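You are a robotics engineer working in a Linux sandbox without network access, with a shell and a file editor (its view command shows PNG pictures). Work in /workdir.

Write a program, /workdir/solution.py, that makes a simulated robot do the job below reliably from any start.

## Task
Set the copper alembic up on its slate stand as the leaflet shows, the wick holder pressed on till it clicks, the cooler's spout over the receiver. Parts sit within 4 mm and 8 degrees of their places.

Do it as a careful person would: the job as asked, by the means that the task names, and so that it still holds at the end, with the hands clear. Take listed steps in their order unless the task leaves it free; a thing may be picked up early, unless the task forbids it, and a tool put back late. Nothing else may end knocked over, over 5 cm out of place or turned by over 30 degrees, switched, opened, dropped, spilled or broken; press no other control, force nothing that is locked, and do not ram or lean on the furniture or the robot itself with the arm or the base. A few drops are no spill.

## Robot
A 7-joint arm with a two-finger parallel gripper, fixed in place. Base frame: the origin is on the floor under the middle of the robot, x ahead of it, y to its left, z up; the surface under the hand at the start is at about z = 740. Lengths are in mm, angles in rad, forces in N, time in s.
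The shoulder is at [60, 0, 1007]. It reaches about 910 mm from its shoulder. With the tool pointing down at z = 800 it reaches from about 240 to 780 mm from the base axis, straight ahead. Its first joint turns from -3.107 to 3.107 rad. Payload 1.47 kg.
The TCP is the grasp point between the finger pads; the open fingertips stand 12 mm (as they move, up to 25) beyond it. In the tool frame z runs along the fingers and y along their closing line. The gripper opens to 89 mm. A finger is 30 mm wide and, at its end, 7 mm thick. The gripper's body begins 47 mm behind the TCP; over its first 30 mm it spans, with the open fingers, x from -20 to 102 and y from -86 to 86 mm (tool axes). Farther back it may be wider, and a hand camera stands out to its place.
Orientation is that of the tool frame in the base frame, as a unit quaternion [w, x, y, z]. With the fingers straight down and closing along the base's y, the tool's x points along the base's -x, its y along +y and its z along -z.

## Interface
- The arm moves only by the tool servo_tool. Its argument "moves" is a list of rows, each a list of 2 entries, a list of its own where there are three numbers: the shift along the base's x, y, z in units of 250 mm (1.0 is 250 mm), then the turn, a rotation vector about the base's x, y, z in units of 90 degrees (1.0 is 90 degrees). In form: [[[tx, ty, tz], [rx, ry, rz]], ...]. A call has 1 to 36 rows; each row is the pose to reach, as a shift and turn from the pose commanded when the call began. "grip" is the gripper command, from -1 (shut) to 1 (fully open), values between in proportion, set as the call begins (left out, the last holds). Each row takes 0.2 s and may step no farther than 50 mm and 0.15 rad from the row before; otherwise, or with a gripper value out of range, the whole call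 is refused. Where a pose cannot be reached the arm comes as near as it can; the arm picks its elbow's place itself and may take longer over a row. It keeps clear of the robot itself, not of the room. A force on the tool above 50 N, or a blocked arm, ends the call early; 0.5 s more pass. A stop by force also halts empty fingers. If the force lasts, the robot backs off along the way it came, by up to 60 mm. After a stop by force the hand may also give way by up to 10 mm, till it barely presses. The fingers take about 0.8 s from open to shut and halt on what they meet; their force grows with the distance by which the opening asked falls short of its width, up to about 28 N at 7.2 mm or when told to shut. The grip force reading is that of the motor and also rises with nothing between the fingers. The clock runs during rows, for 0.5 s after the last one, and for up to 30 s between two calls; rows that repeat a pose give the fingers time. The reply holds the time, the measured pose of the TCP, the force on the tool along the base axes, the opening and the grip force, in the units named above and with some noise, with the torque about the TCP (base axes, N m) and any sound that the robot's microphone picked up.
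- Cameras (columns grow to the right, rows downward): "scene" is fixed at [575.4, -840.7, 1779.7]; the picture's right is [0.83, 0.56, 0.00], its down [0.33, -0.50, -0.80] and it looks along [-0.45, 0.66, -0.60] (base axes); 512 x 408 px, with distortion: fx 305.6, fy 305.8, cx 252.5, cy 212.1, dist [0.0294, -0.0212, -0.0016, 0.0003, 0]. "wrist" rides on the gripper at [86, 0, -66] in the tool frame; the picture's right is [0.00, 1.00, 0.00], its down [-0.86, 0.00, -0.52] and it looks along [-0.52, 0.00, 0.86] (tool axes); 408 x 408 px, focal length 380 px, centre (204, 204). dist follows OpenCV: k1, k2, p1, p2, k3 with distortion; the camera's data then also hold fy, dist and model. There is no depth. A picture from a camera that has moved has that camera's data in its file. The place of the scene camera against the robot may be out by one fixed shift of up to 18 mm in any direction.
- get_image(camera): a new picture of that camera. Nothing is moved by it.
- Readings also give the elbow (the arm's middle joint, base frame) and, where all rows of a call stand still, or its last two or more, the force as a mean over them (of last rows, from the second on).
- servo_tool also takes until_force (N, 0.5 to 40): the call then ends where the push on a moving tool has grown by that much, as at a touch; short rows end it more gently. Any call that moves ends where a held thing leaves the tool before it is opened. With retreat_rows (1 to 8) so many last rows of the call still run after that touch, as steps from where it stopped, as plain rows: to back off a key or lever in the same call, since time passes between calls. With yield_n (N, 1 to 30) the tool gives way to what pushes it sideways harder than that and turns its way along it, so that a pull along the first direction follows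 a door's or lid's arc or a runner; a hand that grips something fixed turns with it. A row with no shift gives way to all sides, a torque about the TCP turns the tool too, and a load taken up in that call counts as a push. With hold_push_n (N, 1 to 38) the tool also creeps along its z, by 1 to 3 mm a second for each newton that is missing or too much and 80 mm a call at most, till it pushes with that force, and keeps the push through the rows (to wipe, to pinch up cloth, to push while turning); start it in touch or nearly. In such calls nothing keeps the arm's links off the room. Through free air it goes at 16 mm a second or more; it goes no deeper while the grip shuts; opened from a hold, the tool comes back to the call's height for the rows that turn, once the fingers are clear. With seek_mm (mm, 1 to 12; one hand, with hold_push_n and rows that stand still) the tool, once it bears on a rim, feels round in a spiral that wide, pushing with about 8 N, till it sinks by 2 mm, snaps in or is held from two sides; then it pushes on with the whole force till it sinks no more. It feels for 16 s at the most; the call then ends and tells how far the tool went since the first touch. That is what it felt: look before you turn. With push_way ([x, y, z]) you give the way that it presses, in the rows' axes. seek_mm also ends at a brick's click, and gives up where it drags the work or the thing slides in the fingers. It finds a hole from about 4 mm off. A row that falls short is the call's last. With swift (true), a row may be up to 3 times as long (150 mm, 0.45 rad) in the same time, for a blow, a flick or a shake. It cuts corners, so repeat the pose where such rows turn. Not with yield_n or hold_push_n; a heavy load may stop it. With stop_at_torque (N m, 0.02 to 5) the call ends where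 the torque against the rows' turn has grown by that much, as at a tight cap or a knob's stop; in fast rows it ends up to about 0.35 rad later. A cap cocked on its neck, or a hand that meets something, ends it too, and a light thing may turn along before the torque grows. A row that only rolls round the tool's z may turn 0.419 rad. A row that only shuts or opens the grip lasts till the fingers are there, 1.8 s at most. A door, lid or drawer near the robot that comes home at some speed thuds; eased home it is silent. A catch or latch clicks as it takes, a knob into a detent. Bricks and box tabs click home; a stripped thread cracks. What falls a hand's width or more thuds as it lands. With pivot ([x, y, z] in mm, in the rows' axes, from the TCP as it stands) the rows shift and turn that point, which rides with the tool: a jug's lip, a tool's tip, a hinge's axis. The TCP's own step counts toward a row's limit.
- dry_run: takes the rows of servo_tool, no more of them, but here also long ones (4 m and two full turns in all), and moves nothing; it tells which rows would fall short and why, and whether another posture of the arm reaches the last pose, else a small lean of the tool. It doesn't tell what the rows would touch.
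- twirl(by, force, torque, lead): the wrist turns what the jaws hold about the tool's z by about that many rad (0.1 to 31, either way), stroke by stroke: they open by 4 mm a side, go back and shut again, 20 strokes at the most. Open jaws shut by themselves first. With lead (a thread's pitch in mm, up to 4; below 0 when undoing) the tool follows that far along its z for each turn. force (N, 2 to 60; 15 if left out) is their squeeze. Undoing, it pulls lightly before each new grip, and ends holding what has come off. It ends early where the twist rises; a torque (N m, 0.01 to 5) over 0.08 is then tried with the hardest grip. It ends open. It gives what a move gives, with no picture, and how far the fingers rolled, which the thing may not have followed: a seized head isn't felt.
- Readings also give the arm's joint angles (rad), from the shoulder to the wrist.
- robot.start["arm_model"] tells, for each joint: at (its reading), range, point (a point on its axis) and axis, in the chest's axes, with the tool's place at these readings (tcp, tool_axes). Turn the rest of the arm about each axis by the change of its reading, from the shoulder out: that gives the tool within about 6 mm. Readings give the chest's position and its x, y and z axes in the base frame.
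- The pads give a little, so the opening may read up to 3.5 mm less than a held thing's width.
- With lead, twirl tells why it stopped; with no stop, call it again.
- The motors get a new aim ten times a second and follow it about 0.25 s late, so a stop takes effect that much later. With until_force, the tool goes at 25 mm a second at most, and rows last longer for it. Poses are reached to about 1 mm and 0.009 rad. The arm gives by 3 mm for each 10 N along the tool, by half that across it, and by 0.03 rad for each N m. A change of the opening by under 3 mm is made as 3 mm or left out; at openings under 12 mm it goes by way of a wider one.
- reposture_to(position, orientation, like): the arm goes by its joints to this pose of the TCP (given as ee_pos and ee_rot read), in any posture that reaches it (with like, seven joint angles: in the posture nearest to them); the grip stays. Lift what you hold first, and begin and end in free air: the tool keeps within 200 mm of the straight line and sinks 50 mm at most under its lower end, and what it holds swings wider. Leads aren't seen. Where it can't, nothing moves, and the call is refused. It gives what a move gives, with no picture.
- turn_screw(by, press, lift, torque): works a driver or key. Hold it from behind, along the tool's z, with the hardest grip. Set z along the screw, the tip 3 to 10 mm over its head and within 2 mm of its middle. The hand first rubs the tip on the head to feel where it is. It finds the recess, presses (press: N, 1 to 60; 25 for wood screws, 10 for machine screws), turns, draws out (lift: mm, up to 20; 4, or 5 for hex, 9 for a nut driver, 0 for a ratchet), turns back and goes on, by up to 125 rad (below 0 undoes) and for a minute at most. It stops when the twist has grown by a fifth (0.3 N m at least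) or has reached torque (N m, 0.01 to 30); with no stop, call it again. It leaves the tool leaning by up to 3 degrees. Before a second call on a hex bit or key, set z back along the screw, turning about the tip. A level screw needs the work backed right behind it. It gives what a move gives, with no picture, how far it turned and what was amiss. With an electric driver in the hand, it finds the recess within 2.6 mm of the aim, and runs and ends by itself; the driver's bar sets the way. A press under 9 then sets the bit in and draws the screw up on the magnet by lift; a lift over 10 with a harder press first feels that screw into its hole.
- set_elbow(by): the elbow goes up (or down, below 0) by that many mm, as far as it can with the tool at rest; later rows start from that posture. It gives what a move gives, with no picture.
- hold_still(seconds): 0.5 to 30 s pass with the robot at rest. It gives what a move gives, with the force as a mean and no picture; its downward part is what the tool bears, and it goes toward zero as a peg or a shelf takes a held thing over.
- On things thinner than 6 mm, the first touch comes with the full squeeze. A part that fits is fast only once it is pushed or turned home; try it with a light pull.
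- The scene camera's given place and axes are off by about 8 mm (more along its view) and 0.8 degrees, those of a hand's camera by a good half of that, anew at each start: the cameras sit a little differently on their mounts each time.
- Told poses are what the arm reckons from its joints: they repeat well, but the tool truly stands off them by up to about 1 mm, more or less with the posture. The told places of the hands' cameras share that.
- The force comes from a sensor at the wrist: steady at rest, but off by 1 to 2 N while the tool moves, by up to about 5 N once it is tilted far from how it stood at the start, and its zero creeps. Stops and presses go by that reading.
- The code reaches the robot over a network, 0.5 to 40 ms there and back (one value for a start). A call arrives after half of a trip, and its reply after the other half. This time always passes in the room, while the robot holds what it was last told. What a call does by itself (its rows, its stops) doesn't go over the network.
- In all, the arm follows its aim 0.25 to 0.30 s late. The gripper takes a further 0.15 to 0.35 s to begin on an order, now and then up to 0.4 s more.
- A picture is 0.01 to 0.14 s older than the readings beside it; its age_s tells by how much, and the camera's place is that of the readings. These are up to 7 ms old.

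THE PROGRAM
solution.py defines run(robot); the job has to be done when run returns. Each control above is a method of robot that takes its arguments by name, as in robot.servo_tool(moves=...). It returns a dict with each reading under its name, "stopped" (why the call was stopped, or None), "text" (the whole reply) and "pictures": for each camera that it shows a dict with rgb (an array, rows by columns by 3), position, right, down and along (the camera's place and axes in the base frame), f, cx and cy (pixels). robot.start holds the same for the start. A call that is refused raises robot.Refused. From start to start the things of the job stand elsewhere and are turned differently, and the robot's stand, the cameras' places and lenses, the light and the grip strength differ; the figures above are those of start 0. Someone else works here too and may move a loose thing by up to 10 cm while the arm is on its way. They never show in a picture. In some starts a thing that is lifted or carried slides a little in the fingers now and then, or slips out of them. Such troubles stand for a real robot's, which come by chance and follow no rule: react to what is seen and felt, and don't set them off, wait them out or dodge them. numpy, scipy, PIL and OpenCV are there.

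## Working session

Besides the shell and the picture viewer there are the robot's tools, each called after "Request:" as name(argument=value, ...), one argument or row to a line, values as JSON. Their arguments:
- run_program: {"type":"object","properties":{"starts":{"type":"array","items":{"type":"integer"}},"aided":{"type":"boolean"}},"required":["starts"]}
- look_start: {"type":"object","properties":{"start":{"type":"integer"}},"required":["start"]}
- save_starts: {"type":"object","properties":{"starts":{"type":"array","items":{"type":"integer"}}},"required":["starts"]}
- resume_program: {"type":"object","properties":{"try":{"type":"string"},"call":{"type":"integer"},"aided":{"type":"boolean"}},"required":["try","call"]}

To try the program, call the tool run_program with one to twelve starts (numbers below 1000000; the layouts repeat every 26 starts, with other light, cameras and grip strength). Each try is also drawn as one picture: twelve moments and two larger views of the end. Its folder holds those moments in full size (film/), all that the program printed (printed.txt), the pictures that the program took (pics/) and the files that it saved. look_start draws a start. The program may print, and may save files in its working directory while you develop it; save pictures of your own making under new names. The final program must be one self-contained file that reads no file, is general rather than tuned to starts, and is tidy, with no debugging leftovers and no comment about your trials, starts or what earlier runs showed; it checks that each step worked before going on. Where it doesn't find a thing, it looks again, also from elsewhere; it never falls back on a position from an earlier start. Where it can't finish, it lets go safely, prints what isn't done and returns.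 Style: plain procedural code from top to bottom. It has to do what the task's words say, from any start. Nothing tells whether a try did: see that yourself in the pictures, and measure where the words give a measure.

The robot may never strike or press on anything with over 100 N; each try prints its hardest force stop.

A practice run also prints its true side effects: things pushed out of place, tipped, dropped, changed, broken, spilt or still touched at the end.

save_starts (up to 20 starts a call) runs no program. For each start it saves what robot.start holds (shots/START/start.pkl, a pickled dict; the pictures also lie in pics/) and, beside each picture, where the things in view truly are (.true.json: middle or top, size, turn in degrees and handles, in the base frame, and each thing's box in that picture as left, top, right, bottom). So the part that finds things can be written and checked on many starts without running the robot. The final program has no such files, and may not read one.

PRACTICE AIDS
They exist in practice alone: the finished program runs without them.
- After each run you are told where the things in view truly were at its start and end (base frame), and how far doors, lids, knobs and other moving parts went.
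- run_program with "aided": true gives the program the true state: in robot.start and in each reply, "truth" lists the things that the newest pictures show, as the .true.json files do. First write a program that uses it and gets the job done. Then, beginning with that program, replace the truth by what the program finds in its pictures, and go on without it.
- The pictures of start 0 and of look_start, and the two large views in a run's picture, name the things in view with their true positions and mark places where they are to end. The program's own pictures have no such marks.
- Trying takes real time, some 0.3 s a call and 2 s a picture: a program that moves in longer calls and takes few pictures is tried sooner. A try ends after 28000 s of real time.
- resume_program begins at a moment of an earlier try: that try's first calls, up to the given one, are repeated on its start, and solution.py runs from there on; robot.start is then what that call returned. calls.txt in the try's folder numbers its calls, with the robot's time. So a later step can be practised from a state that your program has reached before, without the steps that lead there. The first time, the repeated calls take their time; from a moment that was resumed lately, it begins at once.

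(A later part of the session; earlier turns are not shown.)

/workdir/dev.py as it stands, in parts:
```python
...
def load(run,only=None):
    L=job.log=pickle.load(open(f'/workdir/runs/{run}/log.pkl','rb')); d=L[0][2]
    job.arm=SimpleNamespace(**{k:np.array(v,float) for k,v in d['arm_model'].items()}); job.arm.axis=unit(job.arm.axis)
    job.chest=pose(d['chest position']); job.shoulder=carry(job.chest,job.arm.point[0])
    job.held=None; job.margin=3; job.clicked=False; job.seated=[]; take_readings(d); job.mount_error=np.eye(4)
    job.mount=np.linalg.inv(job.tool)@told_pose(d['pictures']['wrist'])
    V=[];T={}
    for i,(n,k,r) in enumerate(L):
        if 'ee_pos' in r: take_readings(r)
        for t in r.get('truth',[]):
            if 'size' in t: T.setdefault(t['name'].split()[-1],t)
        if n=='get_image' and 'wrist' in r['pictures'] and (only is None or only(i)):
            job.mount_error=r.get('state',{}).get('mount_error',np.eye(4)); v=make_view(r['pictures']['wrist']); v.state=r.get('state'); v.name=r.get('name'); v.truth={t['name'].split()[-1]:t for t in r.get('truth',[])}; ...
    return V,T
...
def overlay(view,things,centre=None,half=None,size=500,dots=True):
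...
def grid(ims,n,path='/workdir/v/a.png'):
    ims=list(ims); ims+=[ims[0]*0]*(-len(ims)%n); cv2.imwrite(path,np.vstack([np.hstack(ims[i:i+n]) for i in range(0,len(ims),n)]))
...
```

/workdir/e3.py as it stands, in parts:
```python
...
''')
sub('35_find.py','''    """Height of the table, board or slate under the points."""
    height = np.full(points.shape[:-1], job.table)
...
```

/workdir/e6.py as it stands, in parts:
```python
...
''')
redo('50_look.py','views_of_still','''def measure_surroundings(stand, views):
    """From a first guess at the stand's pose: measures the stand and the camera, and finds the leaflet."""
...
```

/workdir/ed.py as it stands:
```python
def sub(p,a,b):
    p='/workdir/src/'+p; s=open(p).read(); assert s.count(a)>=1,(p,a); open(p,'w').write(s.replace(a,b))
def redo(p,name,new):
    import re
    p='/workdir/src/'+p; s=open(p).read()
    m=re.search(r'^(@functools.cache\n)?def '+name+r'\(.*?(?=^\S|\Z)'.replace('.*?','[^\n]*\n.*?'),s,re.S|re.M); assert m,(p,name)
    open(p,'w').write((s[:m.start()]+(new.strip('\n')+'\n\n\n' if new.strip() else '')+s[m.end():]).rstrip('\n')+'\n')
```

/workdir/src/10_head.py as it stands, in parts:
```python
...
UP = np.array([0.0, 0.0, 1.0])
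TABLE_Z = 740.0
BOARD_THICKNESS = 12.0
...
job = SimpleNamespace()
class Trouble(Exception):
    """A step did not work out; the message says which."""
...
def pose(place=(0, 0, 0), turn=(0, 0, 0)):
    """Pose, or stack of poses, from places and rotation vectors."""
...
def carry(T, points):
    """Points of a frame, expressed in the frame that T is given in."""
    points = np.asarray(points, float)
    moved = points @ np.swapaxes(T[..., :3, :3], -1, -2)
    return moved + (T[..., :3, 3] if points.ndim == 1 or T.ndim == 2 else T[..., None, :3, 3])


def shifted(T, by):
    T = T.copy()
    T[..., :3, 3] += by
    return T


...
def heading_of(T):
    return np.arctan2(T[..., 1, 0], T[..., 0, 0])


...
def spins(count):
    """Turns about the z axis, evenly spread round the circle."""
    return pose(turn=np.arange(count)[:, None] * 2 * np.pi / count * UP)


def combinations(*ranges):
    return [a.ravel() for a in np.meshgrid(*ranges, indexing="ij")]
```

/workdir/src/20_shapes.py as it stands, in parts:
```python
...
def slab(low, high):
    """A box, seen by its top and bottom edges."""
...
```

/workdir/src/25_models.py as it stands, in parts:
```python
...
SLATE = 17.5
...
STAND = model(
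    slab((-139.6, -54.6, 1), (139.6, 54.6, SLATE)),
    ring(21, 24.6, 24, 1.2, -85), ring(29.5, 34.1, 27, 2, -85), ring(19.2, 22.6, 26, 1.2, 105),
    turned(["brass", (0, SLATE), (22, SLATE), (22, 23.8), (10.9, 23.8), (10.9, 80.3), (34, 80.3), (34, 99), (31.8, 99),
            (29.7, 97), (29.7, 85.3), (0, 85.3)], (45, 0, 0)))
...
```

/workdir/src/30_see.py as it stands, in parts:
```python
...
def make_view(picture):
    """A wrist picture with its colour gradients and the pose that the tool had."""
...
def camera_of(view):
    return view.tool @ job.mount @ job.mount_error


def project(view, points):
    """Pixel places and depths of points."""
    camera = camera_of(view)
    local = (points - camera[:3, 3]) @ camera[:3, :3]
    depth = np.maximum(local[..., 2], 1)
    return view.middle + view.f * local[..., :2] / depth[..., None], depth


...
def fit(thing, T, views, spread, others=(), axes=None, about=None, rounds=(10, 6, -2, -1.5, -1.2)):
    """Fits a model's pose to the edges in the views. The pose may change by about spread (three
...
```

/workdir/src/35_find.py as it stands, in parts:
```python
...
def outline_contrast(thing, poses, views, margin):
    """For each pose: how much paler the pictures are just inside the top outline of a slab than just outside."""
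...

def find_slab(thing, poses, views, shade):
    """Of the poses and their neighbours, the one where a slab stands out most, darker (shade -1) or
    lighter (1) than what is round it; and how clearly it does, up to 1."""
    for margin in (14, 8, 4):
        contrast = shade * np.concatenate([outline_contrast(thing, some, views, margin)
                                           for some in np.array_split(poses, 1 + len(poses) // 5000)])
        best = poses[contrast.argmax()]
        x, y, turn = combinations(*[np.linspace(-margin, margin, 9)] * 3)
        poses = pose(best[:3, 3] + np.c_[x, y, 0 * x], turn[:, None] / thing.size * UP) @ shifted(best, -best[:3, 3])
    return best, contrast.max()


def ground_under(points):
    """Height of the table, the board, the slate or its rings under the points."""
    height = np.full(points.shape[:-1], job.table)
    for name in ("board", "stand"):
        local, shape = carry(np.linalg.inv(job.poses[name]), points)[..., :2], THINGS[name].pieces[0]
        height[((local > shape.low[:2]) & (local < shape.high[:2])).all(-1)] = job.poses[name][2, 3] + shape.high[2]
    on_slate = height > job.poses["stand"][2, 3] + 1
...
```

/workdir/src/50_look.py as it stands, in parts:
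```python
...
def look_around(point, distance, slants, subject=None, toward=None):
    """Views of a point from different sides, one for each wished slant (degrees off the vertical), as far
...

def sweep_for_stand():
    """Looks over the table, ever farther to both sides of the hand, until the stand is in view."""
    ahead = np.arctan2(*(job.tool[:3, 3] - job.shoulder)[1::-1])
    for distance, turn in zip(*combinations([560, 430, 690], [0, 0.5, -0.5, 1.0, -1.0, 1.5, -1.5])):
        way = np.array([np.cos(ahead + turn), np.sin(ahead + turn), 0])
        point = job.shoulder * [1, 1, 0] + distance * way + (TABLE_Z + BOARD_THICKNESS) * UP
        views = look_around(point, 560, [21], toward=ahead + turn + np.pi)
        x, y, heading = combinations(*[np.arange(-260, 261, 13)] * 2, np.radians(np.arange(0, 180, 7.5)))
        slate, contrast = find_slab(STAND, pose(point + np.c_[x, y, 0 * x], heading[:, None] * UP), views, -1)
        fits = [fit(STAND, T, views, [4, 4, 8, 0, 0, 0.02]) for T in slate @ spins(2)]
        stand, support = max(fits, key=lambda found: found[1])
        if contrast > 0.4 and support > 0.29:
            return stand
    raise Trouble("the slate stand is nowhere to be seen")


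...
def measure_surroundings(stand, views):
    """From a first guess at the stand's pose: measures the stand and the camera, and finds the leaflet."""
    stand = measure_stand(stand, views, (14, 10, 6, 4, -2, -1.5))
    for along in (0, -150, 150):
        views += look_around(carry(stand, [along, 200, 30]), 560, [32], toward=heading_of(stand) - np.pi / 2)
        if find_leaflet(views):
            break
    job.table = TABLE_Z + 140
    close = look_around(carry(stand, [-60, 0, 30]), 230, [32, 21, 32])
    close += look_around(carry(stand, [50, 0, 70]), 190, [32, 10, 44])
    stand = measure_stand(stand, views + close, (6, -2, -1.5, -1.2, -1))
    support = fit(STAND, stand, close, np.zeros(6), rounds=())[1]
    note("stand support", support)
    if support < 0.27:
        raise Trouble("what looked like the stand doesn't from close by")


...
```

Request:
run_program(
  starts=[0,1,2,4,5,6,7,8],
  aided=true,
)

```text
start 0: the program ran to its end; ended at 150 s after 85 calls; force stops 0; side effects: none; picture: runs/030_start0/film.png
truly, at the start (base frame, mm): glass spirit burner middle [271.0, 270.0, 768.0], turned -122.0 degrees; slotted iron stove middle [150.0, 402.0, 784.0], turned -57.0 degrees; round copper boiler middle [202.0, 621.0, 793.0], turned -102.0 degrees; copper herb column middle [334.0, 222.0, 781.0], turned 41.0 degrees; packed herb insert middle [248.0, 472.0, 778.0], turned -10.0 degrees; copper onion dome middle [338.0, 542.0, 785.0], turned -136.0 degrees; blue banded receiver middle [406.0, 160.0, 777.0], turned -46.0 degrees; spouted copper cooler middle [607.0, 259.0, 789.0], turned 160.0 degrees; copper cooling coil middle [606.0, 106.0, 804.0], turned 87.0 degrees; swan neck pipe middle [474.0, 410.0, 817.0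], turned -45.0 degrees; brass wick holder middle [537.0, 176.0, 763.0], turned 96.0 degrees; slate alembic stand middle [403.0, 347.0, 801.0], turned -45.0 degrees; alembic parts board middle [396.0, 340.0, 789.0], turned -45.0 degrees
truly, at the end (base frame, mm): glass spirit burner middle [271.0, 270.0, 768.0], turned -122.0 degrees; slotted iron stove middle [150.0, 402.0, 784.0], turned -57.0 degrees; round copper boiler middle [202.0, 621.0, 793.0], turned -102.0 degrees; copper herb column middle [334.0, 222.0, 781.0], turned 41.0 degrees; packed herb insert middle [248.0, 472.0, 778.0], turned -10.0 degrees; copper onion dome middle [338.0, 542.0, 785.0], turned -136.0 degrees; blue banded receiver middle [406.0, 160.0, 777.0], turned -46.0 degrees; spouted copper cooler middle [607.0, 259.0, 789.0], turned 160.0 degrees; copper cooling coil middle [606.0, 106.0, 804.0], turned 87.0 degrees; swan neck pipe middle [474.0, 416.0, 830.0], turned -46.0 degrees; brass wick holder middle [537.0, 176.0, 763.0], turned 96.0 degrees; slate alembic stand middle [403.0, 347.0, 801.0], turned -45.0 degrees; alembic parts board middle [396.0, 340.0, 789.0], turned -45.0 degrees; alembic leaflet middle [643.0, 554.0, 873.0], turned -32.0 degrees

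start 1: the program ran to its end; ended at 72 s after 47 calls; force stops 0; side effects: none; picture: runs/030_start1/film.png
truly, at the start (base frame, mm): glass spirit burner middle [539.0, 202.0, 768.0], turned 60.0 degrees; slotted iron stove middle [467.0, 272.0, 784.0], turned 21.0 degrees; round copper boiler middle [286.0, 554.0, 793.0], turned 133.0 degrees; copper herb column middle [399.0, 478.0, 781.0], turned -45.0 degrees; packed herb insert middle [296.0, 446.0, 778.0], turned 55.0 degrees; copper onion dome middle [337.0, 741.0, 762.0], turned -130.0 degrees; blue banded receiver middle [687.0, 135.0, 777.0], turned 158.0 degrees; spouted copper cooler middle [774.0, 214.0, 789.0], turned -32.0 degrees; copper cooling coil middle [755.0, 105.0, 804.0], turned -133.0 degrees; swan neck pipe middle [615.0, 410.0, 817.0], turned -45.0 degrees
truly, at the end (base frame, mm): glass spirit burner middle [539.0, 202.0, 768.0], turned 60.0 degrees; slotted iron stove middle [467.0, 272.0, 784.0], turned 21.0 degrees; round copper boiler middle [286.0, 554.0, 793.0], turned 133.0 degrees; copper herb column middle [399.0, 478.0, 781.0], turned -45.0 degrees; packed herb insert middle [296.0, 446.0, 778.0], turned 55.0 degrees; copper onion dome middle [337.0, 741.0, 762.0], turned -130.0 degrees; blue banded receiver middle [687.0, 135.0, 777.0], turned 158.0 degrees; spouted copper cooler middle [774.0, 214.0, 789.0], turned -32.0 degrees; copper cooling coil middle [755.0, 105.0, 804.0], turned -133.0 degrees; swan neck pipe middle [615.0, 410.0, 817.0], turned -45.0 degrees; brass wick holder middle [422.0, 565.0, 763.0], turned -155.0 degrees; slate alembic stand middle [544.0, 347.0, 801.0], turned -45.0 degrees; alembic parts board middle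 [537.0, 340.0, 789.0], turned -45.0 degrees; alembic leaflet middle [801.0, 559.0, 873.0], turned -31.0 degrees
CRASH

start 2: the program ran to its end; ended at 146 s after 86 calls; force stops 0; side effects: none; picture: runs/030_start2/film.png
truly, at the start (base frame, mm): glass spirit burner middle [278.0, 340.0, 768.0], turned 150.0 degrees; slotted iron stove middle [226.0, 446.0, 784.0], turned -45.0 degrees; round copper boiler middle [172.0, 534.0, 793.0], turned -144.0 degrees; copper herb column middle [340.0, 565.0, 781.0], turned 114.0 degrees; packed herb insert middle [428.0, 601.0, 771.0], turned -102.0 degrees; copper onion dome middle [276.0, 667.0, 785.0], turned -145.0 degrees; blue banded receiver middle [720.0, 362.0, 758.0], turned -44.0 degrees; spouted copper cooler middle [420.0, 212.0, 789.0], turned 28.0 degrees; copper cooling coil middle [611.0, 101.0, 804.0], turned -59.0 degrees; swan neck pipe middle [509.0, 446.0, 817.0], turned -45.0 degrees; brass wick holder middle [571.0, 224.0, 763.0], turned 153.0 degrees; slate alembic stand middle [438.0, 382.0, 801.0], turned -45.0 degrees; alembic parts board middle [431.0, 375.0, 789.0], turned -45.0 degrees
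truly, at the end (base frame, mm): glass spirit burner middle [278.0, 340.0, 768.0], turned 150.0 degrees; slotted iron stove middle [226.0, 446.0, 784.0], turned -45.0 degrees; round copper boiler middle [172.0, 534.0, 793.0], turned -144.0 degrees; copper herb column middle [340.0, 565.0, 781.0], turned 114.0 degrees; packed herb insert middle [428.0, 601.0, 771.0], turned -102.0 degrees; copper onion dome middle [276.0, 667.0, 785.0], turned -145.0 degrees; blue banded receiver middle [720.0, 362.0, 758.0], turned -44.0 degrees; spouted copper cooler middle [420.0, 212.0, 789.0], turned 28.0 degrees; copper cooling coil middle [611.0, 101.0, 804.0], turned -59.0 degrees; swan neck pipe middle [471.0, 429.0, 778.0], turned -70.0 degrees; brass wick holder middle [571.0, 224.0, 763.0], turned 153.0 degrees; slate alembic stand middle [438.0, 382.0, 801.0], turned -45.0 degrees; alembic leaflet middle [747.0, 554.0, 873.0], turned -51.0 degrees; alembic parts board middle [431.0, 375.0, 789.0], turned -45.0 degrees

start 4: the program ran to its end; ended at 146 s after 86 calls; force stops 0; side effects: none; picture: runs/030_start4/film.png
truly, at the start (base frame, mm): glass spirit burner middle [219.0, 325.0, 768.0], turned 158.0 degrees; slotted iron stove middle [285.0, 491.0, 784.0], turned -76.0 degrees; round copper boiler middle [163.0, 423.0, 793.0], turned -90.0 degrees; copper herb column middle [328.0, 407.0, 781.0], turned -45.0 degrees; packed herb insert middle [385.0, 470.0, 778.0], turned -45.0 degrees; copper onion dome middle [237.0, 664.0, 762.0], turned 46.0 degrees; blue banded receiver middle [614.0, -51.0, 777.0], turned -110.0 degrees; spouted copper cooler middle [722.0, 187.0, 789.0], turned 99.0 degrees; copper cooling coil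 middle [666.0, 82.0, 804.0], turned -112.0 degrees; swan neck pipe middle [544.0, 339.0, 817.0], turned -45.0 degrees; brass wick holder middle [435.0, 442.0, 763.0], turned -137.0 degrees; slate alembic stand middle [474.0, 276.0, 801.0], turned -45.0 degrees; alembic parts board middle [467.0, 269.0, 789.0], turned -45.0 degrees; alembic leaflet middle [725.0, 523.0, 873.0], turned -47.0 degrees
truly, at the end (base frame, mm): glass spirit burner middle [219.0, 325.0, 768.0], turned 158.0 degrees; slotted iron stove middle [285.0, 491.0, 784.0], turned -76.0 degrees; round copper boiler middle [163.0, 423.0, 793.0], turned -90.0 degrees; copper herb column middle [328.0, 407.0, 781.0], turned -45.0 degrees; packed herb insert middle [385.0, 470.0, 778.0], turned -45.0 degrees; copper onion dome middle [237.0, 664.0, 762.0], turned 46.0 degrees; blue banded receiver middle [614.0, -51.0, 777.0], turned -110.0 degrees; spouted copper cooler middle [722.0, 187.0, 789.0], turned 99.0 degrees; copper cooling coil middle [666.0, 82.0, 804.0], turned -112.0 degrees; swan neck pipe middle [509.0, 333.0, 775.0], turned -78.0 degrees; brass wick holder middle [435.0, 442.0, 763.0], turned -137.0 degrees; alembic leaflet middle [725.0, 523.0, 873.0], turned -47.0 degrees; slate alembic stand middle [474.0, 276.0, 801.0], turned -45.0 degrees; alembic parts board middle [467.0, 269.0, 789.0], turned -45.0 degrees

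start 5: the program ran to its end; ended at 159 s after 87 calls; force stops 0; side effects: none; picture: runs/030_start5/film.png
truly, at the start (base frame, mm): glass spirit burner middle [549.0, 367.0, 768.0], turned -158.0 degrees; slotted iron stove middle [333.0, 583.0, 784.0], turned -36.0 degrees; round copper boiler middle [85.0, 561.0, 793.0], turned -95.0 degrees; copper herb column middle [286.0, 724.0, 764.0], turned -39.0 degrees; packed herb insert middle [319.0, 247.0, 778.0], turned -179.0 degrees; copper onion dome middle [186.0, 635.0, 785.0], turned -91.0 degrees; blue banded receiver middle [381.0, 161.0, 777.0], turned -50.0 degrees; spouted copper cooler middle [584.0, 272.0, 789.0], turned -45.0 degrees; copper cooling coil middle [605.0, 152.0, 804.0], turned 147.0 degrees; swan neck pipe middle [438.0, 446.0, 817.0], turned -45.0 degrees; brass wick holder middle [396.0, 534.0, 763.0], turned -119.0 degrees; slate alembic stand middle [368.0, 382.0, 801.0], turned -45.0 degrees; alembic parts board middle [360.0, 375.0, 789.0], turned -45.0 degrees
truly, at the end (base frame, mm): glass spirit burner middle [549.0, 367.0, 768.0], turned -158.0 degrees; slotted iron stove middle [333.0, 583.0, 784.0], turned -36.0 degrees; copper herb column middle [286.0, 724.0, 764.0], turned -39.0 degrees; packed herb insert middle [319.0, 247.0, 778.0], turned -179.0 degrees; copper onion dome middle [186.0, 635.0, 785.0], turned -91.0 degrees; blue banded receiver middle [381.0, 161.0, 777.0], turned -50.0 degrees; spouted copper cooler middle [584.0, 272.0, 789.0], turned -45.0 degrees; copper cooling coil middle [605.0, 152.0, 804.0], turned 147.0 degrees; swan neck pipe middle [435.0, 436.0, 830.0], turned -43.0 degrees; brass wick holder middle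 [396.0, 534.0, 763.0], turned -119.0 degrees; alembic leaflet middle [538.0, 689.0, 873.0], turned -59.0 degrees; slate alembic stand middle [368.0, 382.0, 801.0], turned -45.0 degrees; alembic parts board middle [360.0, 375.0, 789.0], turned -45.0 degrees

start 6: the program ran to its end; ended at 150 s after 88 calls; force stops 0; side effects: none; picture: runs/030_start6/film.png
truly, at the start (base frame, mm): glass spirit burner middle [365.0, 260.0, 768.0], turned 179.0 degrees; slotted iron stove middle [261.0, 410.0, 784.0], turned -45.0 degrees; round copper boiler middle [186.0, 530.0, 793.0], turned -82.0 degrees; copper herb column middle [415.0, 578.0, 781.0], turned 11.0 degrees; packed herb insert middle [260.0, 296.0, 759.0], turned -44.0 degrees; copper onion dome middle [338.0, 636.0, 785.0], turned -31.0 degrees; blue banded receiver middle [460.0, 212.0, 777.0], turned -103.0 degrees; spouted copper cooler middle [553.0, 101.0, 789.0], turned 87.0 degrees; copper cooling coil middle [717.0, -14.0, 764.0], turned 40.0 degrees; swan neck pipe middle [544.0, 410.0, 817.0], turned -45.0 degrees
truly, at the end (base frame, mm): glass spirit burner middle [365.0, 260.0, 768.0], turned 179.0 degrees; slotted iron stove middle [261.0, 410.0, 784.0], turned -45.0 degrees; round copper boiler middle [186.0, 530.0, 793.0], turned -82.0 degrees; copper herb column middle [415.0, 578.0, 781.0], turned 11.0 degrees; packed herb insert middle [260.0, 296.0, 759.0], turned -44.0 degrees; copper onion dome middle [338.0, 636.0, 785.0], turned -31.0 degrees; blue banded receiver middle [460.0, 212.0, 777.0], turned -103.0 degrees; spouted copper cooler middle [553.0, 101.0, 789.0], turned 87.0 degrees; copper cooling coil middle [717.0, -14.0, 764.0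], turned 40.0 degrees; swan neck pipe middle [549.0, 409.0, 830.0], turned -47.0 degrees; slate alembic stand middle [474.0, 347.0, 801.0], turned -45.0 degrees; alembic parts board middle [467.0, 340.0, 789.0], turned -45.0 degrees; alembic leaflet middle [699.0, 476.0, 873.0], turned -47.0 degrees

start 7: the program ran to its end; ended at 158 s after 87 calls; force stops 0; side effects: none; picture: runs/030_start7/film.png
truly, at the start (base frame, mm): glass spirit burner middle [425.0, 96.0, 763.0], turned 144.0 degrees; slotted iron stove middle [297.0, 304.0, 784.0], turned -45.0 degrees; round copper boiler middle [238.0, 449.0, 793.0], turned 137.0 degrees; copper herb column middle [475.0, 504.0, 771.0], turned 86.0 degrees; packed herb insert middle [337.0, 473.0, 778.0], turned 83.0 degrees; copper onion dome middle [539.0, 484.0, 763.0], turned -70.0 degrees; blue banded receiver middle [701.0, 220.0, 777.0], turned -119.0 degrees; spouted copper cooler middle [587.0, -33.0, 789.0], turned -140.0 degrees; copper cooling coil middle [778.0, -98.0, 764.0], turned 134.0 degrees; swan neck pipe middle [580.0, 304.0, 817.0], turned -45.0 degrees; slate alembic stand middle [509.0, 241.0, 801.0], turned -45.0 degrees; alembic parts board middle [502.0, 234.0, 789.0], turned -45.0 degrees
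truly, at the end (base frame, mm): glass spirit burner middle [425.0, 96.0, 763.0], turned 144.0 degrees; slotted iron stove middle [297.0, 304.0, 784.0], turned -45.0 degrees; round copper boiler middle [238.0, 449.0, 793.0], turned 137.0 degrees; copper herb column middle [475.0, 504.0, 771.0], turned 86.0 degrees; packed herb insert middle [337.0, 473.0, 778.0], turned 83.0 degrees; copper onion dome middle [539.0, 484.0, 763.0], turned -70.0 degrees; blue banded receiver middle [701.0, 220.0, 777.0], turned -119.0 degrees; spouted copper cooler middle [587.0, -34.0, 789.0], turned -140.0 degrees; copper cooling coil middle [778.0, -98.0, 764.0], turned 134.0 degrees; swan neck pipe middle [576.0, 294.0, 830.0], turned -44.0 degrees; alembic leaflet middle [708.0, 482.0, 873.0], turned -49.0 degrees; slate alembic stand middle [509.0, 241.0, 801.0], turned -45.0 degrees; alembic parts board middle [502.0, 234.0, 789.0], turned -45.0 degrees

start 8: the program ran to its end; ended at 154 s after 87 calls; force stops 0; side effects: none; picture: runs/030_start8/film.png
truly, at the start (base frame, mm): glass spirit burner middle [354.0, 298.0, 768.0], turned -107.0 degrees; slotted iron stove middle [172.0, 448.0, 784.0], turned 169.0 degrees; round copper boiler middle [139.0, 596.0, 793.0], turned 70.0 degrees; copper herb column middle [249.0, 533.0, 781.0], turned -33.0 degrees; packed herb insert middle [375.0, 608.0, 778.0], turned 168.0 degrees; copper onion dome middle [307.0, 654.0, 785.0], turned -142.0 degrees; blue banded receiver middle [496.0, 188.0, 777.0], turned 67.0 degrees; spouted copper cooler middle [657.0, 300.0, 789.0], turned -50.0 degrees; copper cooling coil middle [642.0, 84.0, 764.0], turned -141.0 degrees; swan neck pipe middle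 [474.0, 481.0, 817.0], turned -45.0 degrees; slate alembic stand middle [403.0, 417.0, 801.0], turned -45.0 degrees; alembic parts board middle [396.0, 410.0, 789.0], turned -45.0 degrees
truly, at the end (base frame, mm): glass spirit burner middle [354.0, 298.0, 768.0], turned -107.0 degrees; slotted iron stove middle [172.0, 448.0, 784.0], turned 169.0 degrees; round copper boiler middle [139.0, 596.0, 793.0], turned 70.0 degrees; copper herb column middle [249.0, 533.0, 781.0], turned -33.0 degrees; packed herb insert middle [375.0, 608.0, 778.0], turned 168.0 degrees; copper onion dome middle [307.0, 654.0, 785.0], turned -142.0 degrees; blue banded receiver middle [496.0, 188.0, 777.0], turned 67.0 degrees; spouted copper cooler middle [657.0, 300.0, 789.0], turned -50.0 degrees; copper cooling coil middle [642.0, 84.0, 764.0], turned -141.0 degrees; swan neck pipe middle [473.0, 480.0, 824.0], turned -44.0 degrees; slate alembic stand middle [403.0, 417.0, 801.0], turned -45.0 degrees; alembic parts board middle [396.0, 410.0, 789.0], turned -45.0 degrees; alembic leaflet middle [712.0, 589.0, 873.0], turned -43.0 degrees
```

```bash
cd /workdir; tail -12 runs/030_start1/notes.txt | cut -c1-200; for s in 0 2 4 5 6 7 8; do grep -a "drop" runs/030_start$s/notes.txt; done
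cat > p1.py <<'P'
exec(open('dev.py').read())
ims=[]
for s in sys.argv[2:]:
    V,T=load(sys.argv[1]+'_start'+s); 
    for v in (V[-3],V[-2]):
        im=overlay(v,[],size=380); cv2.putText(im,s,(5,20),0,.7,(0,0,255),2); ims.append(im)
grid(ims,4)
P
OMP_NUM_THREADS=1 python3 p1.py 030 0 2 4 5 6 7 8
```

```text
  File "solution.py", line 1926, in run
    try: _run(L)
         ~~~~^^^
  File "solution.py", line 1874, in run
    prepare(robot); survey()
                    ~~~~~~^^
  File "solution.py", line 1291, in survey
    measure_surroundings(stand, views)
    ~~~~~~~~~~~~~~~~~~~~^^^^^^^^^^^^^^
  File "solution.py", line 1278, in measure_surroundings
    raise Trouble("what looked like the stand doesn't from close by")
<run_path>.Trouble: what looked like the stand doesn't from close by
52 25s drop 0 0.26
53 22s drop 100 0.16
53 23s drop 100 0.20
53 27s drop 100 0.12
55 24s drop 0 0.09
54 29s drop 100 0.10
54 22s drop 0 0.00
```

View /workdir/v/a.png

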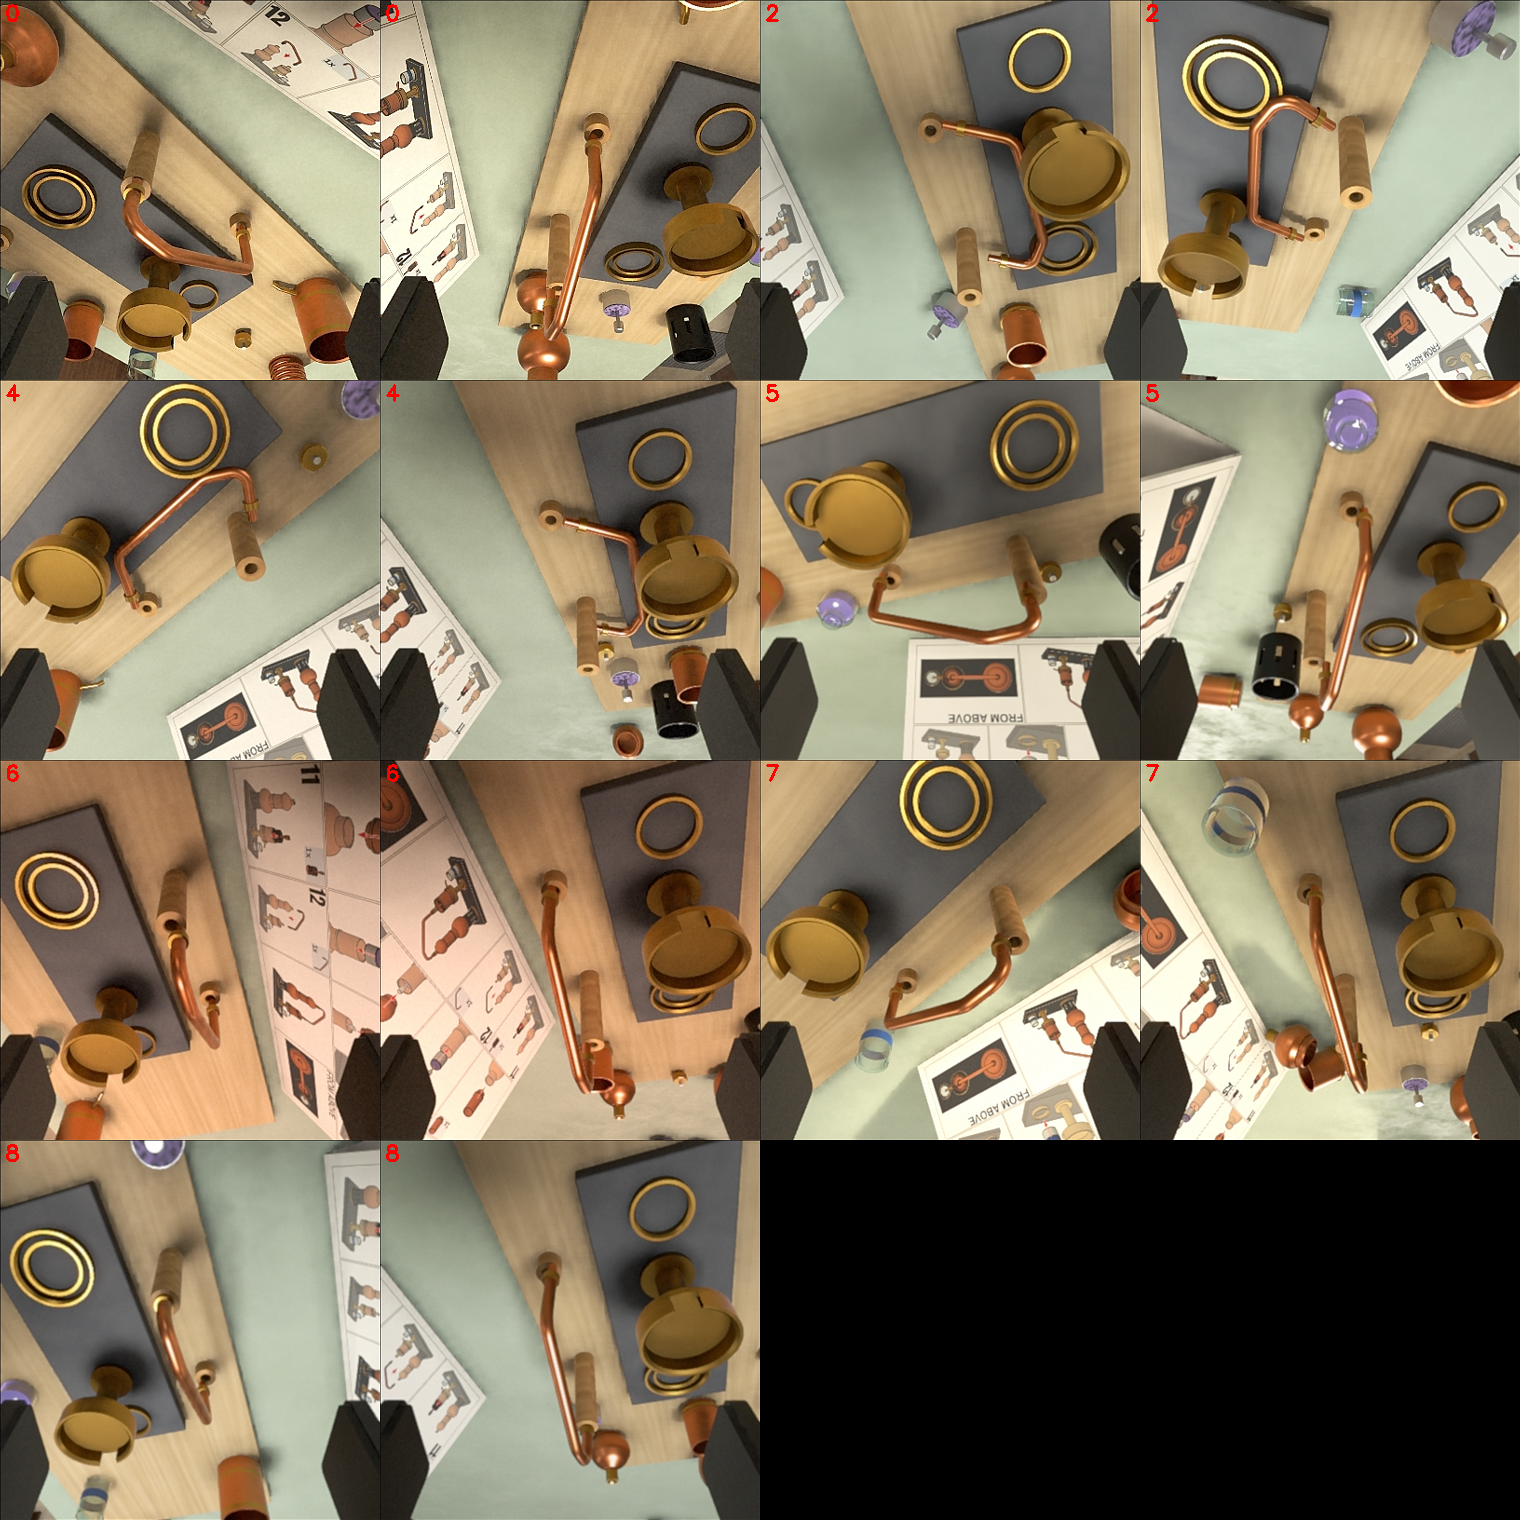

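```bash
cd /workdir; head -5 runs/030_start1/notes.txt | cut -c1-200; for s in 0 2 4 5 6 7 8; do grep -a "stand support" runs/030_start$s/notes.txt; done; cat > p2.py <<'P'
exec(open('dev.py').read())
V,T=load('030_start1'); print([v.call for v in V]); 
ims=[]
for v in V[:1]+V[-7:]:
    s=v.state; job.mount_error=s['mount_error']
    im=overlay(v,[(STAND,s['poses']['stand'])] if 'stand' in s['poses'] else [],size=380); cv2.putText(im,str(v.call),(5,20),0,.7,(0,0,255),2); ims.append(im)
grid(ims,4); print(s['poses']['stand'], np.degrees(heading_of(s['poses']['stand'])), s['mount_error'])
P
OMP_NUM_THREADS=1 python3 p2.py
```

```text
47 9s stand support 0.25
Traceback (most recent call last):
  File "solution.py", line 1926, in run
    try: _run(L)
         ~~~~^^^
40 7s stand support 0.43
41 7s stand support 0.43
41 7s stand support 0.41
41 7s stand support 0.41
43 8s stand support 0.41
42 8s stand support 0.41
42 7s stand support 0.40
[3, 5, 7, 9, 11, 13, 15, 17, 19, 21, 23, 25, 27, 29, 31, 33, 35, 37, 39, 41, 43, 45, 47]
[[ -0.68  -0.73   0.   426.59]
 [  0.73  -0.68  -0.   468.46]
 [  0.     0.     1.   746.59]
 [  0.     0.     0.     1.  ]] 133.1107315680691 [[ 1.    0.   -0.    1.7 ]
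 [-0.    1.   -0.01 -5.41]
 [ 0.    0.01  1.   -6.37]
 [ 0.    0.    0.    1.  ]]
```

View /workdir/v/a.png

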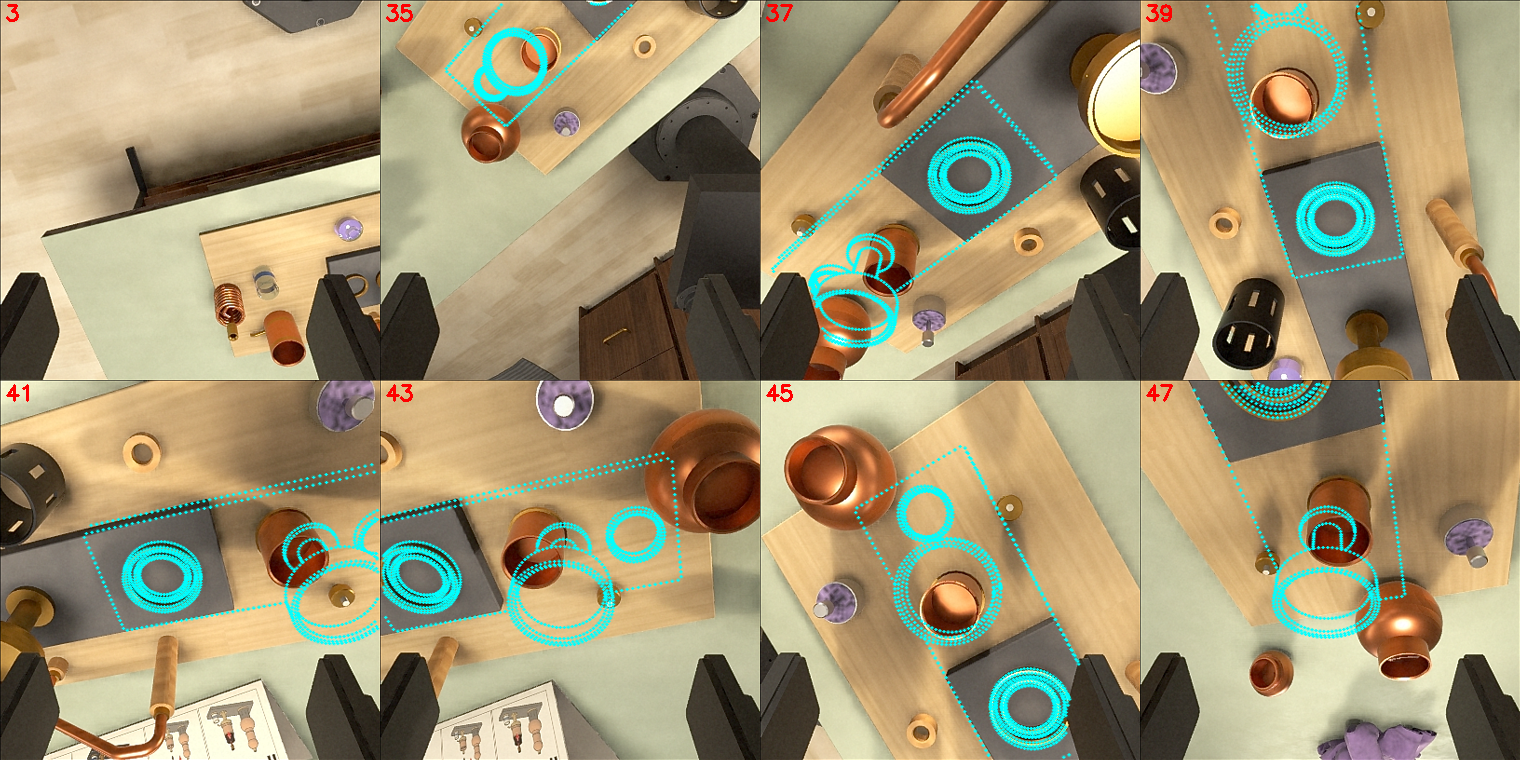

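```bash
cd /workdir; cat > p2.py <<'P'
exec(open('dev.py').read())
V,T=load('030_start1'); job.mount_error=np.eye(4)
S=V[-1].state['poses']['stand']
grid([overlay(v,[(STAND,S)],size=380) for v in V[1:5]],4)
print([ (n,k.get('position')) for n,k,r in job.log[:10]])
for v in V[:4]:
    c=camera_of(v); point=c[:3,3]+c[:3,2]*(752-c[2,3])/c[2,2]
    x, y, heading = combinations(*[np.arange(-260, 261, 13)] * 2, np.radians(np.arange(0, 180, 7.5)))
    slate, contrast = find_slab(STAND, pose(point + np.c_[x, y, 0 * x], heading[:, None] * UP), [v], -1)
    fits = [fit(STAND, T, [v], [4, 4, 8, 0, 0, 0.02]) for T in slate @ spins(2)]
    print(v.call,point,slate[:3,3],contrast,[(f[0][:3,3],round(np.degrees(heading_of(f[0]))),round(f[1],2)) for f in fits])
P
OMP_NUM_THREADS=1 python3 p2.py
```

```text
[('start', None), ('reposture_to', [421.35928216395035, -59.66011260283021, 1241.4540677416549]), ('reposture_to', [508.4821978303117, -113.66330167842868, 1194.285592484909]), ('get_image', None), ('reposture_to', [510.63163489418105, 113.80178934300042, 1194.285592484909]), ('get_image', None), ('reposture_to', [252.22579065210394, 598.3686581799109, 1032.0595307187696]), ('get_image', None), ('reposture_to', [83.14420189947587, 642.935671807471, 1032.0595307187696]), ('get_image', None)]
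3 [617.6  -50.06 752.  ] [481.6   27.94 752.  ] 0.4950590422659209 [(array([475.34,  29.69, 752.68]), 136, 0.13), (array([479.62,  27.37, 749.77]), -45, 0.13)]
5 [573.35 222.06 752.  ] [416.85 481.56 752.  ] 0.44094301306683087 [(array([429.85, 478.22, 742.62]), 134, 0.38), (array([417.88, 483.42, 756.97]), -47, 0.31)]
7 [187.16 706.42 752.  ] [132.66 830.42 752.  ] 0.33872792527482315 [(array([131.82, 828.47, 742.98]), 104, 0.09), (array([134.24, 829.66, 747.31]), -76, 0.08)]
9 [193.04 706.88 752.  ] [303.04 543.38 752.  ] 0.4842567945781507 [(array([305.85, 543.36, 763.09]), 43, 0.11), (array([303.96, 541.11, 755.08]), -136, 0.12)]
```

View /workdir/v/a.png

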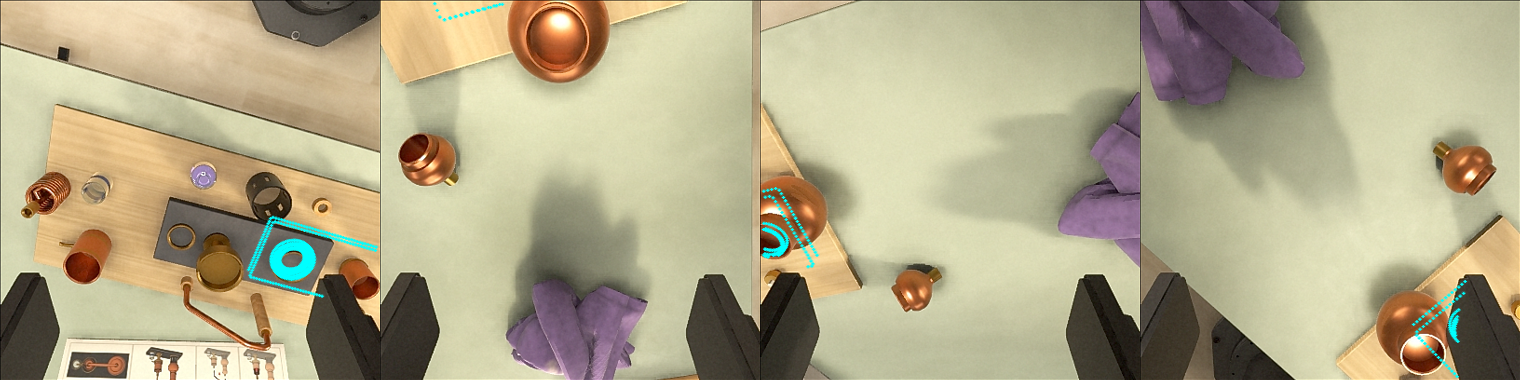

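```bash
cd /workdir; cat > t8.py <<'P'
exec(open('dev.py').read())
import os
data=[]
for d in sorted(glob.glob('runs/0[1-3]*_start*')):
    run=d[5:]
    if int(run[:3])<13 or not os.path.exists(d+'/log.pkl'): continue
    try: V,T=load(run,lambda i:i<16)
    except Exception as e: print(run,e); continue
    L=job.log
    S=[r['state']['poses']['stand'] for n,k,r in L if 'state' in r and r['state']['poses'] and 'stand' in r['state']['poses']]
    if not S or not V or V[0].state['poses']: continue
    S=S[-1]
    if run=='030_start1': S=pose([544,347,752],[0,0,-np.pi/4])
    V=[v for v in V if v.tool[2,3]>1120 and (v.state.get('table') or 0)>900][:4]
    data.append((run,S,job.mount,job.shoulder,[(L[v.call][2]['pictures']['wrist'],v.tool,v.opening) for v in V]))
pickle.dump(data,open('v/sweep.pkl','wb')); print(len(data),sum(len(d[4]) for d in data)); print([ (d[0],len(d[4])) for d in data])
P
OMP_NUM_THREADS=1 python3 t8.py; ls shots | wc -l
```

```text
45 67
[('014_start0', 1), ('014_start25', 2), ('014_start9', 1), ('015_start0', 1), ('015_start25', 2), ('015_start9', 1), ('016_start1', 4), ('016_start14', 2), ('016_start2', 1), ('016_start21', 1), ('016_start5', 1), ('016_start8', 1), ('017_start2', 1), ('018_start2', 1), ('019_start1', 2), ('019_start2', 1), ('019_start21', 3), ('019_start24', 1), ('019_start6', 2), ('019_start7', 1), ('020_start29', 1), ('020_start30', 1), ('020_start36', 1), ('020_start37', 3), ('020_start38', 3), ('020_start39', 1), ('020_start41', 2), ('021_start30', 1), ('021_start36', 1), ('021_start37', 3), ('021_start39', 1), ('029_start2', 1), ('029_start30', 1), ('029_start37', 3), ('029_start39', 1), ('029_start41', 2), ('029_start7', 1), ('030_start0', 1), ('030_start1', 2), ('030_start2', 1), ('030_start4', 1), ('030_start5', 1), ('030_start6',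 2), ('030_start7', 1), ('030_start8', 1)]
26
```

```bash
cd /workdir; cat > t9.py <<'P'
exec(open('dev.py').read())
data=pickle.load(open('v/sweep.pkl','rb')); seen=set()
def stand_in(views, point):
    x, y, heading = combinations(*[np.arange(-260, 261, 13)] * 2, np.radians(np.arange(0, 180, 7.5)))
    poses = pose(point + np.c_[x, y, 0 * x], heading[:, None] * UP)
    ends = project(views[0], carry(poses, [[-140, 0, SLATE], [140, 0, SLATE]]))[0]
    poses = poses[np.abs(ends - views[0].middle).max((1, 2)) < 215]
    slate, contrast = find_slab(STAND, poses, views, -1)
    fits = [fit(STAND, T, views, [4, 4, 8, 0, 0, 0.02]) for T in slate @ spins(2)]
    return (*max(fits, key=lambda found: found[1]), contrast, min(f[1] for f in fits))
for run,S,job.mount,job.shoulder,pics in data:
    st=run.split('_')[1]
    if (st,len(pics)) in seen: continue
    seen.add((st,len(pics))); job.mount_error=np.eye(4); out=[]
    for p,job.tool,job.opening in pics:
        v=make_view(p); c=camera_of(v); point=c[:3,3]+c[:3,2]*(752-c[2,3])/c[2,2]
        T,s,con,other=stand_in([v],point)
        ok=np.linalg.norm(T[:3,3]-S[:3,3])<25 and T[:3,0]@S[:3,0]>.9
        out.append('%s s%.2f/%.2f c%.2f true c%.2f d%d'%('OK ' if ok else 'no ',s,other,con,-outline_contrast(STAND,S[None],[v],8)[0],np.abs(project(v,carry(S,[[-140,0,17],[140,0,17]]))[0]-v.middle).max()))
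    print(run,' | '.join(out))
P
OMP_NUM_THREADS=1 python3 t9.py
```

```text
014_start0 OK  s0.44/0.20 c0.74 true c0.52 d179
014_start25 no  s0.11/0.11 c0.52 true c-0.00 d441 | no  s0.15/0.15 c0.34 true c0.66 d237
014_start9 OK  s0.42/0.18 c0.64 true c0.09 d219
016_start1 no  s0.13/0.12 c0.51 true c-0.14 d338 | no  s0.11/0.10 c0.37 true c0.50 d143 | no  s0.15/0.15 c0.50 true c-0.00 d555 | OK  s0.43/0.20 c0.64 true c0.61 d191
016_start14 no  s0.08/0.04 c0.20 true c0.43 d450 | OK  s0.40/0.20 c0.73 true c0.74 d165
016_start2 OK  s0.42/0.20 c0.58 true c0.59 d220
016_start21 no  s0.17/0.14 c0.59 true c0.43 d251
016_start5 no  s0.33/0.19 c0.41 true c0.11 d340
016_start8 no  s0.15/0.08 c0.42 true c0.60 d243
019_start1 no  s0.13/0.12 c0.49 true c-0.14 d338 | no  s0.14/0.11 c0.38 true c0.50 d143
019_start21 no  s0.16/0.14 c0.61 true c0.45 d254 | no  s0.18/0.15 c0.32 true c-0.00 d369 | OK  s0.41/0.19 c0.78 true c0.77 d111
019_start24 OK  s0.43/0.20 c0.74 true c0.81 d164
019_start6 no  s0.18/0.11 c0.24 true c0.52 d402 | OK  s0.41/0.22 c0.75 true c0.79 d148
019_start7 OK  s0.41/0.23 c0.69 true c0.72 d166
020_start29 OK  s0.42/0.17 c0.78 true c0.79 d215
020_start30 OK  s0.42/0.21 c0.79 true c0.54 d98
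020_start36 OK  s0.42/0.19 c0.72 true c0.63 d175
020_start37 no  s0.22/0.13 c0.35 true c-0.00 d269 | no  s0.13/0.13 c0.54 true c-0.00 d589 | OK  s0.43/0.19 c0.67 true c0.35 d135
020_start38 no  s0.24/0.11 c0.35 true c0.33 d326 | no  s0.10/0.10 c0.49 true c-0.00 d515 | OK  s0.41/0.20 c0.71 true c0.74 d109
020_start39 OK  s0.40/0.21 c0.79 true c0.74 d140
020_start41 no  s0.06/0.04 c0.27 true c0.42 d443 | OK  s0.39/0.19 c0.75 true c0.76 d158
030_start4 OK  s0.42/0.22 c0.81 true c0.83 d116
```

```bash
cd /workdir; cat > e7.py <<'P'
exec(open('ed.py').read())
redo('35_find.py','find_slab','''
def find_slab(thing, poses, views, shade):
    """Of the poses and their neighbours, the one where a slab stands out most, darker (shade -1) or
    lighter (1) than what is round it; and how clearly it does, up to 1."""
    rough = shade * np.concatenate([outline_contrast(thing, some, views, 14)
                                    for some in np.array_split(poses, 1 + len(poses) // 5000)])
    found = []
    for _ in range(8):
        best = poses[rough.argmax()]
        rough[np.linalg.norm(poses[:, :3, 3] - best[:3, 3], axis=1) < 25] = -1
        for reach, margin in ((14, 8), (8, 4)):
            x, y, turn = combinations(*[np.linspace(-reach, reach, 9)] * 3)
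            near = pose(best[:3, 3] + np.c_[x, y, 0 * x], turn[:, None] / thing.size * UP) @ shifted(best, -best[:3, 3])
            contrast = shade * outline_contrast(thing, near, views, margin)
            best = near[contrast.argmax()]
        found.append((best, contrast.max()))
    return max(found, key=lambda slab: slab[1])
''')
redo('50_look.py','sweep_for_stand','''
def stand_seen_near(point):
    """Looks down on a point from the robot's side; returns the stand's pose if the picture shows it."""
    views = look_around(point, 560, [21], toward=np.arctan2(*(job.shoulder - point)[1::-1]))
    x, y, heading = combinations(*[np.arange(-260, 261, 13)] * 2, np.radians(np.arange(0, 180, 7.5)))
    slate, contrast = find_slab(STAND, pose(point + np.c_[x, y, 0 * x], heading[:, None] * UP), views, -1)
    fits = [fit(STAND, T, views, [4, 4, 8, 0, 0, 0.02]) for T in slate @ spins(2)]
    stand, support = max(fits, key=lambda found: found[1])
    return stand if contrast > 0.4 and support > 0.29 else None


def sweep_for_stand():
    """Looks over the table, ever farther to both sides of the hand, until the stand is in view and is seen
    again in a picture aimed at it."""
    ahead = np.arctan2(*(job.tool[:3, 3] - job.shoulder)[1::-1])
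    level = (TABLE_Z + BOARD_THICKNESS) * UP
    for distance, turn in zip(*combinations([560, 430, 690], [0, 0.5, -0.5, 1.0, -1.0, 1.5, -1.5])):
        way = np.array([np.cos(ahead + turn), np.sin(ahead + turn), 0])
        stand = stand_seen_near(job.shoulder * [1, 1, 0] + distance * way + level)
        if stand is not None:
            stand = stand_seen_near(stand[:3, 3] * [1, 1, 0] + level)
        if stand is not None:
            return stand
    raise Trouble("the slate stand is nowhere to be seen")
''')
sub('50_look.py','if support < 0.27:','if support < 0.3:')
P
python3 e7.py; sed -i '/ends = project/d; /poses = poses\[np.abs(ends/d' t9.py; time OMP_NUM_THREADS=1 python3 t9.py; grep -ah "stand support" runs/*/notes.txt | awk '{print $5}' | sort | uniq -c
```

```text
014_start0 OK  s0.44/0.20 c0.74 true c0.52 d179
014_start25 no  s0.11/0.11 c0.52 true c-0.00 d441 | OK  s0.41/0.19 c0.69 true c0.66 d237
014_start9 OK  s0.42/0.19 c0.69 true c0.09 d219
016_start1 no  s0.11/0.11 c0.65 true c-0.14 d338 | OK  s0.42/0.20 c0.70 true c0.50 d143 | no  s0.20/0.18 c0.63 true c-0.00 d555 | OK  s0.43/0.20 c0.64 true c0.61 d191
016_start14 no  s0.16/0.09 c0.47 true c0.43 d450 | OK  s0.40/0.20 c0.73 true c0.74 d165
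016_start2 OK  s0.42/0.20 c0.60 true c0.59 d220
016_start21 OK  s0.41/0.19 c0.74 true c0.43 d251
016_start5 OK  s0.41/0.24 c0.65 true c0.11 d340
016_start8 OK  s0.39/0.20 c0.70 true c0.60 d243
019_start1 no  s0.14/0.14 c0.56 true c-0.14 d338 | OK  s0.43/0.19 c0.70 true c0.50 d143
019_start21 OK  s0.41/0.18 c0.74 true c0.45 d254 | no  s0.12/0.11 c0.44 true c-0.00 d369 | OK  s0.41/0.19 c0.78 true c0.77 d111
019_start24 OK  s0.43/0.20 c0.74 true c0.81 d164
019_start6 no  s0.26/0.15 c0.43 true c0.52 d402 | OK  s0.41/0.22 c0.75 true c0.79 d148
019_start7 OK  s0.41/0.23 c0.69 true c0.72 d166
020_start29 OK  s0.42/0.17 c0.78 true c0.79 d215
020_start30 OK  s0.42/0.21 c0.79 true c0.54 d98
020_start36 OK  s0.42/0.19 c0.72 true c0.63 d175
020_start37 no  s0.31/0.15 c0.44 true c-0.00 d269 | no  s0.14/0.12 c0.55 true c-0.00 d589 | OK  s0.43/0.19 c0.67 true c0.35 d135
020_start38 no  s0.12/0.10 c0.57 true c0.33 d326 | no  s0.10/0.10 c0.49 true c-0.00 d515 | OK  s0.41/0.20 c0.72 true c0.74 d109
020_start39 OK  s0.40/0.21 c0.79 true c0.74 d140
020_start41 no  s0.21/0.16 c0.32 true c0.42 d443 | OK  s0.39/0.19 c0.76 true c0.76 d158
030_start4 OK  s0.42/0.22 c0.81 true c0.83 d116
      1 0.25
      4 0.40
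      7 0.41
      4 0.42
      9 0.43
real	0m11.612s
user	0m10.402s
sys	0m1.030s
```

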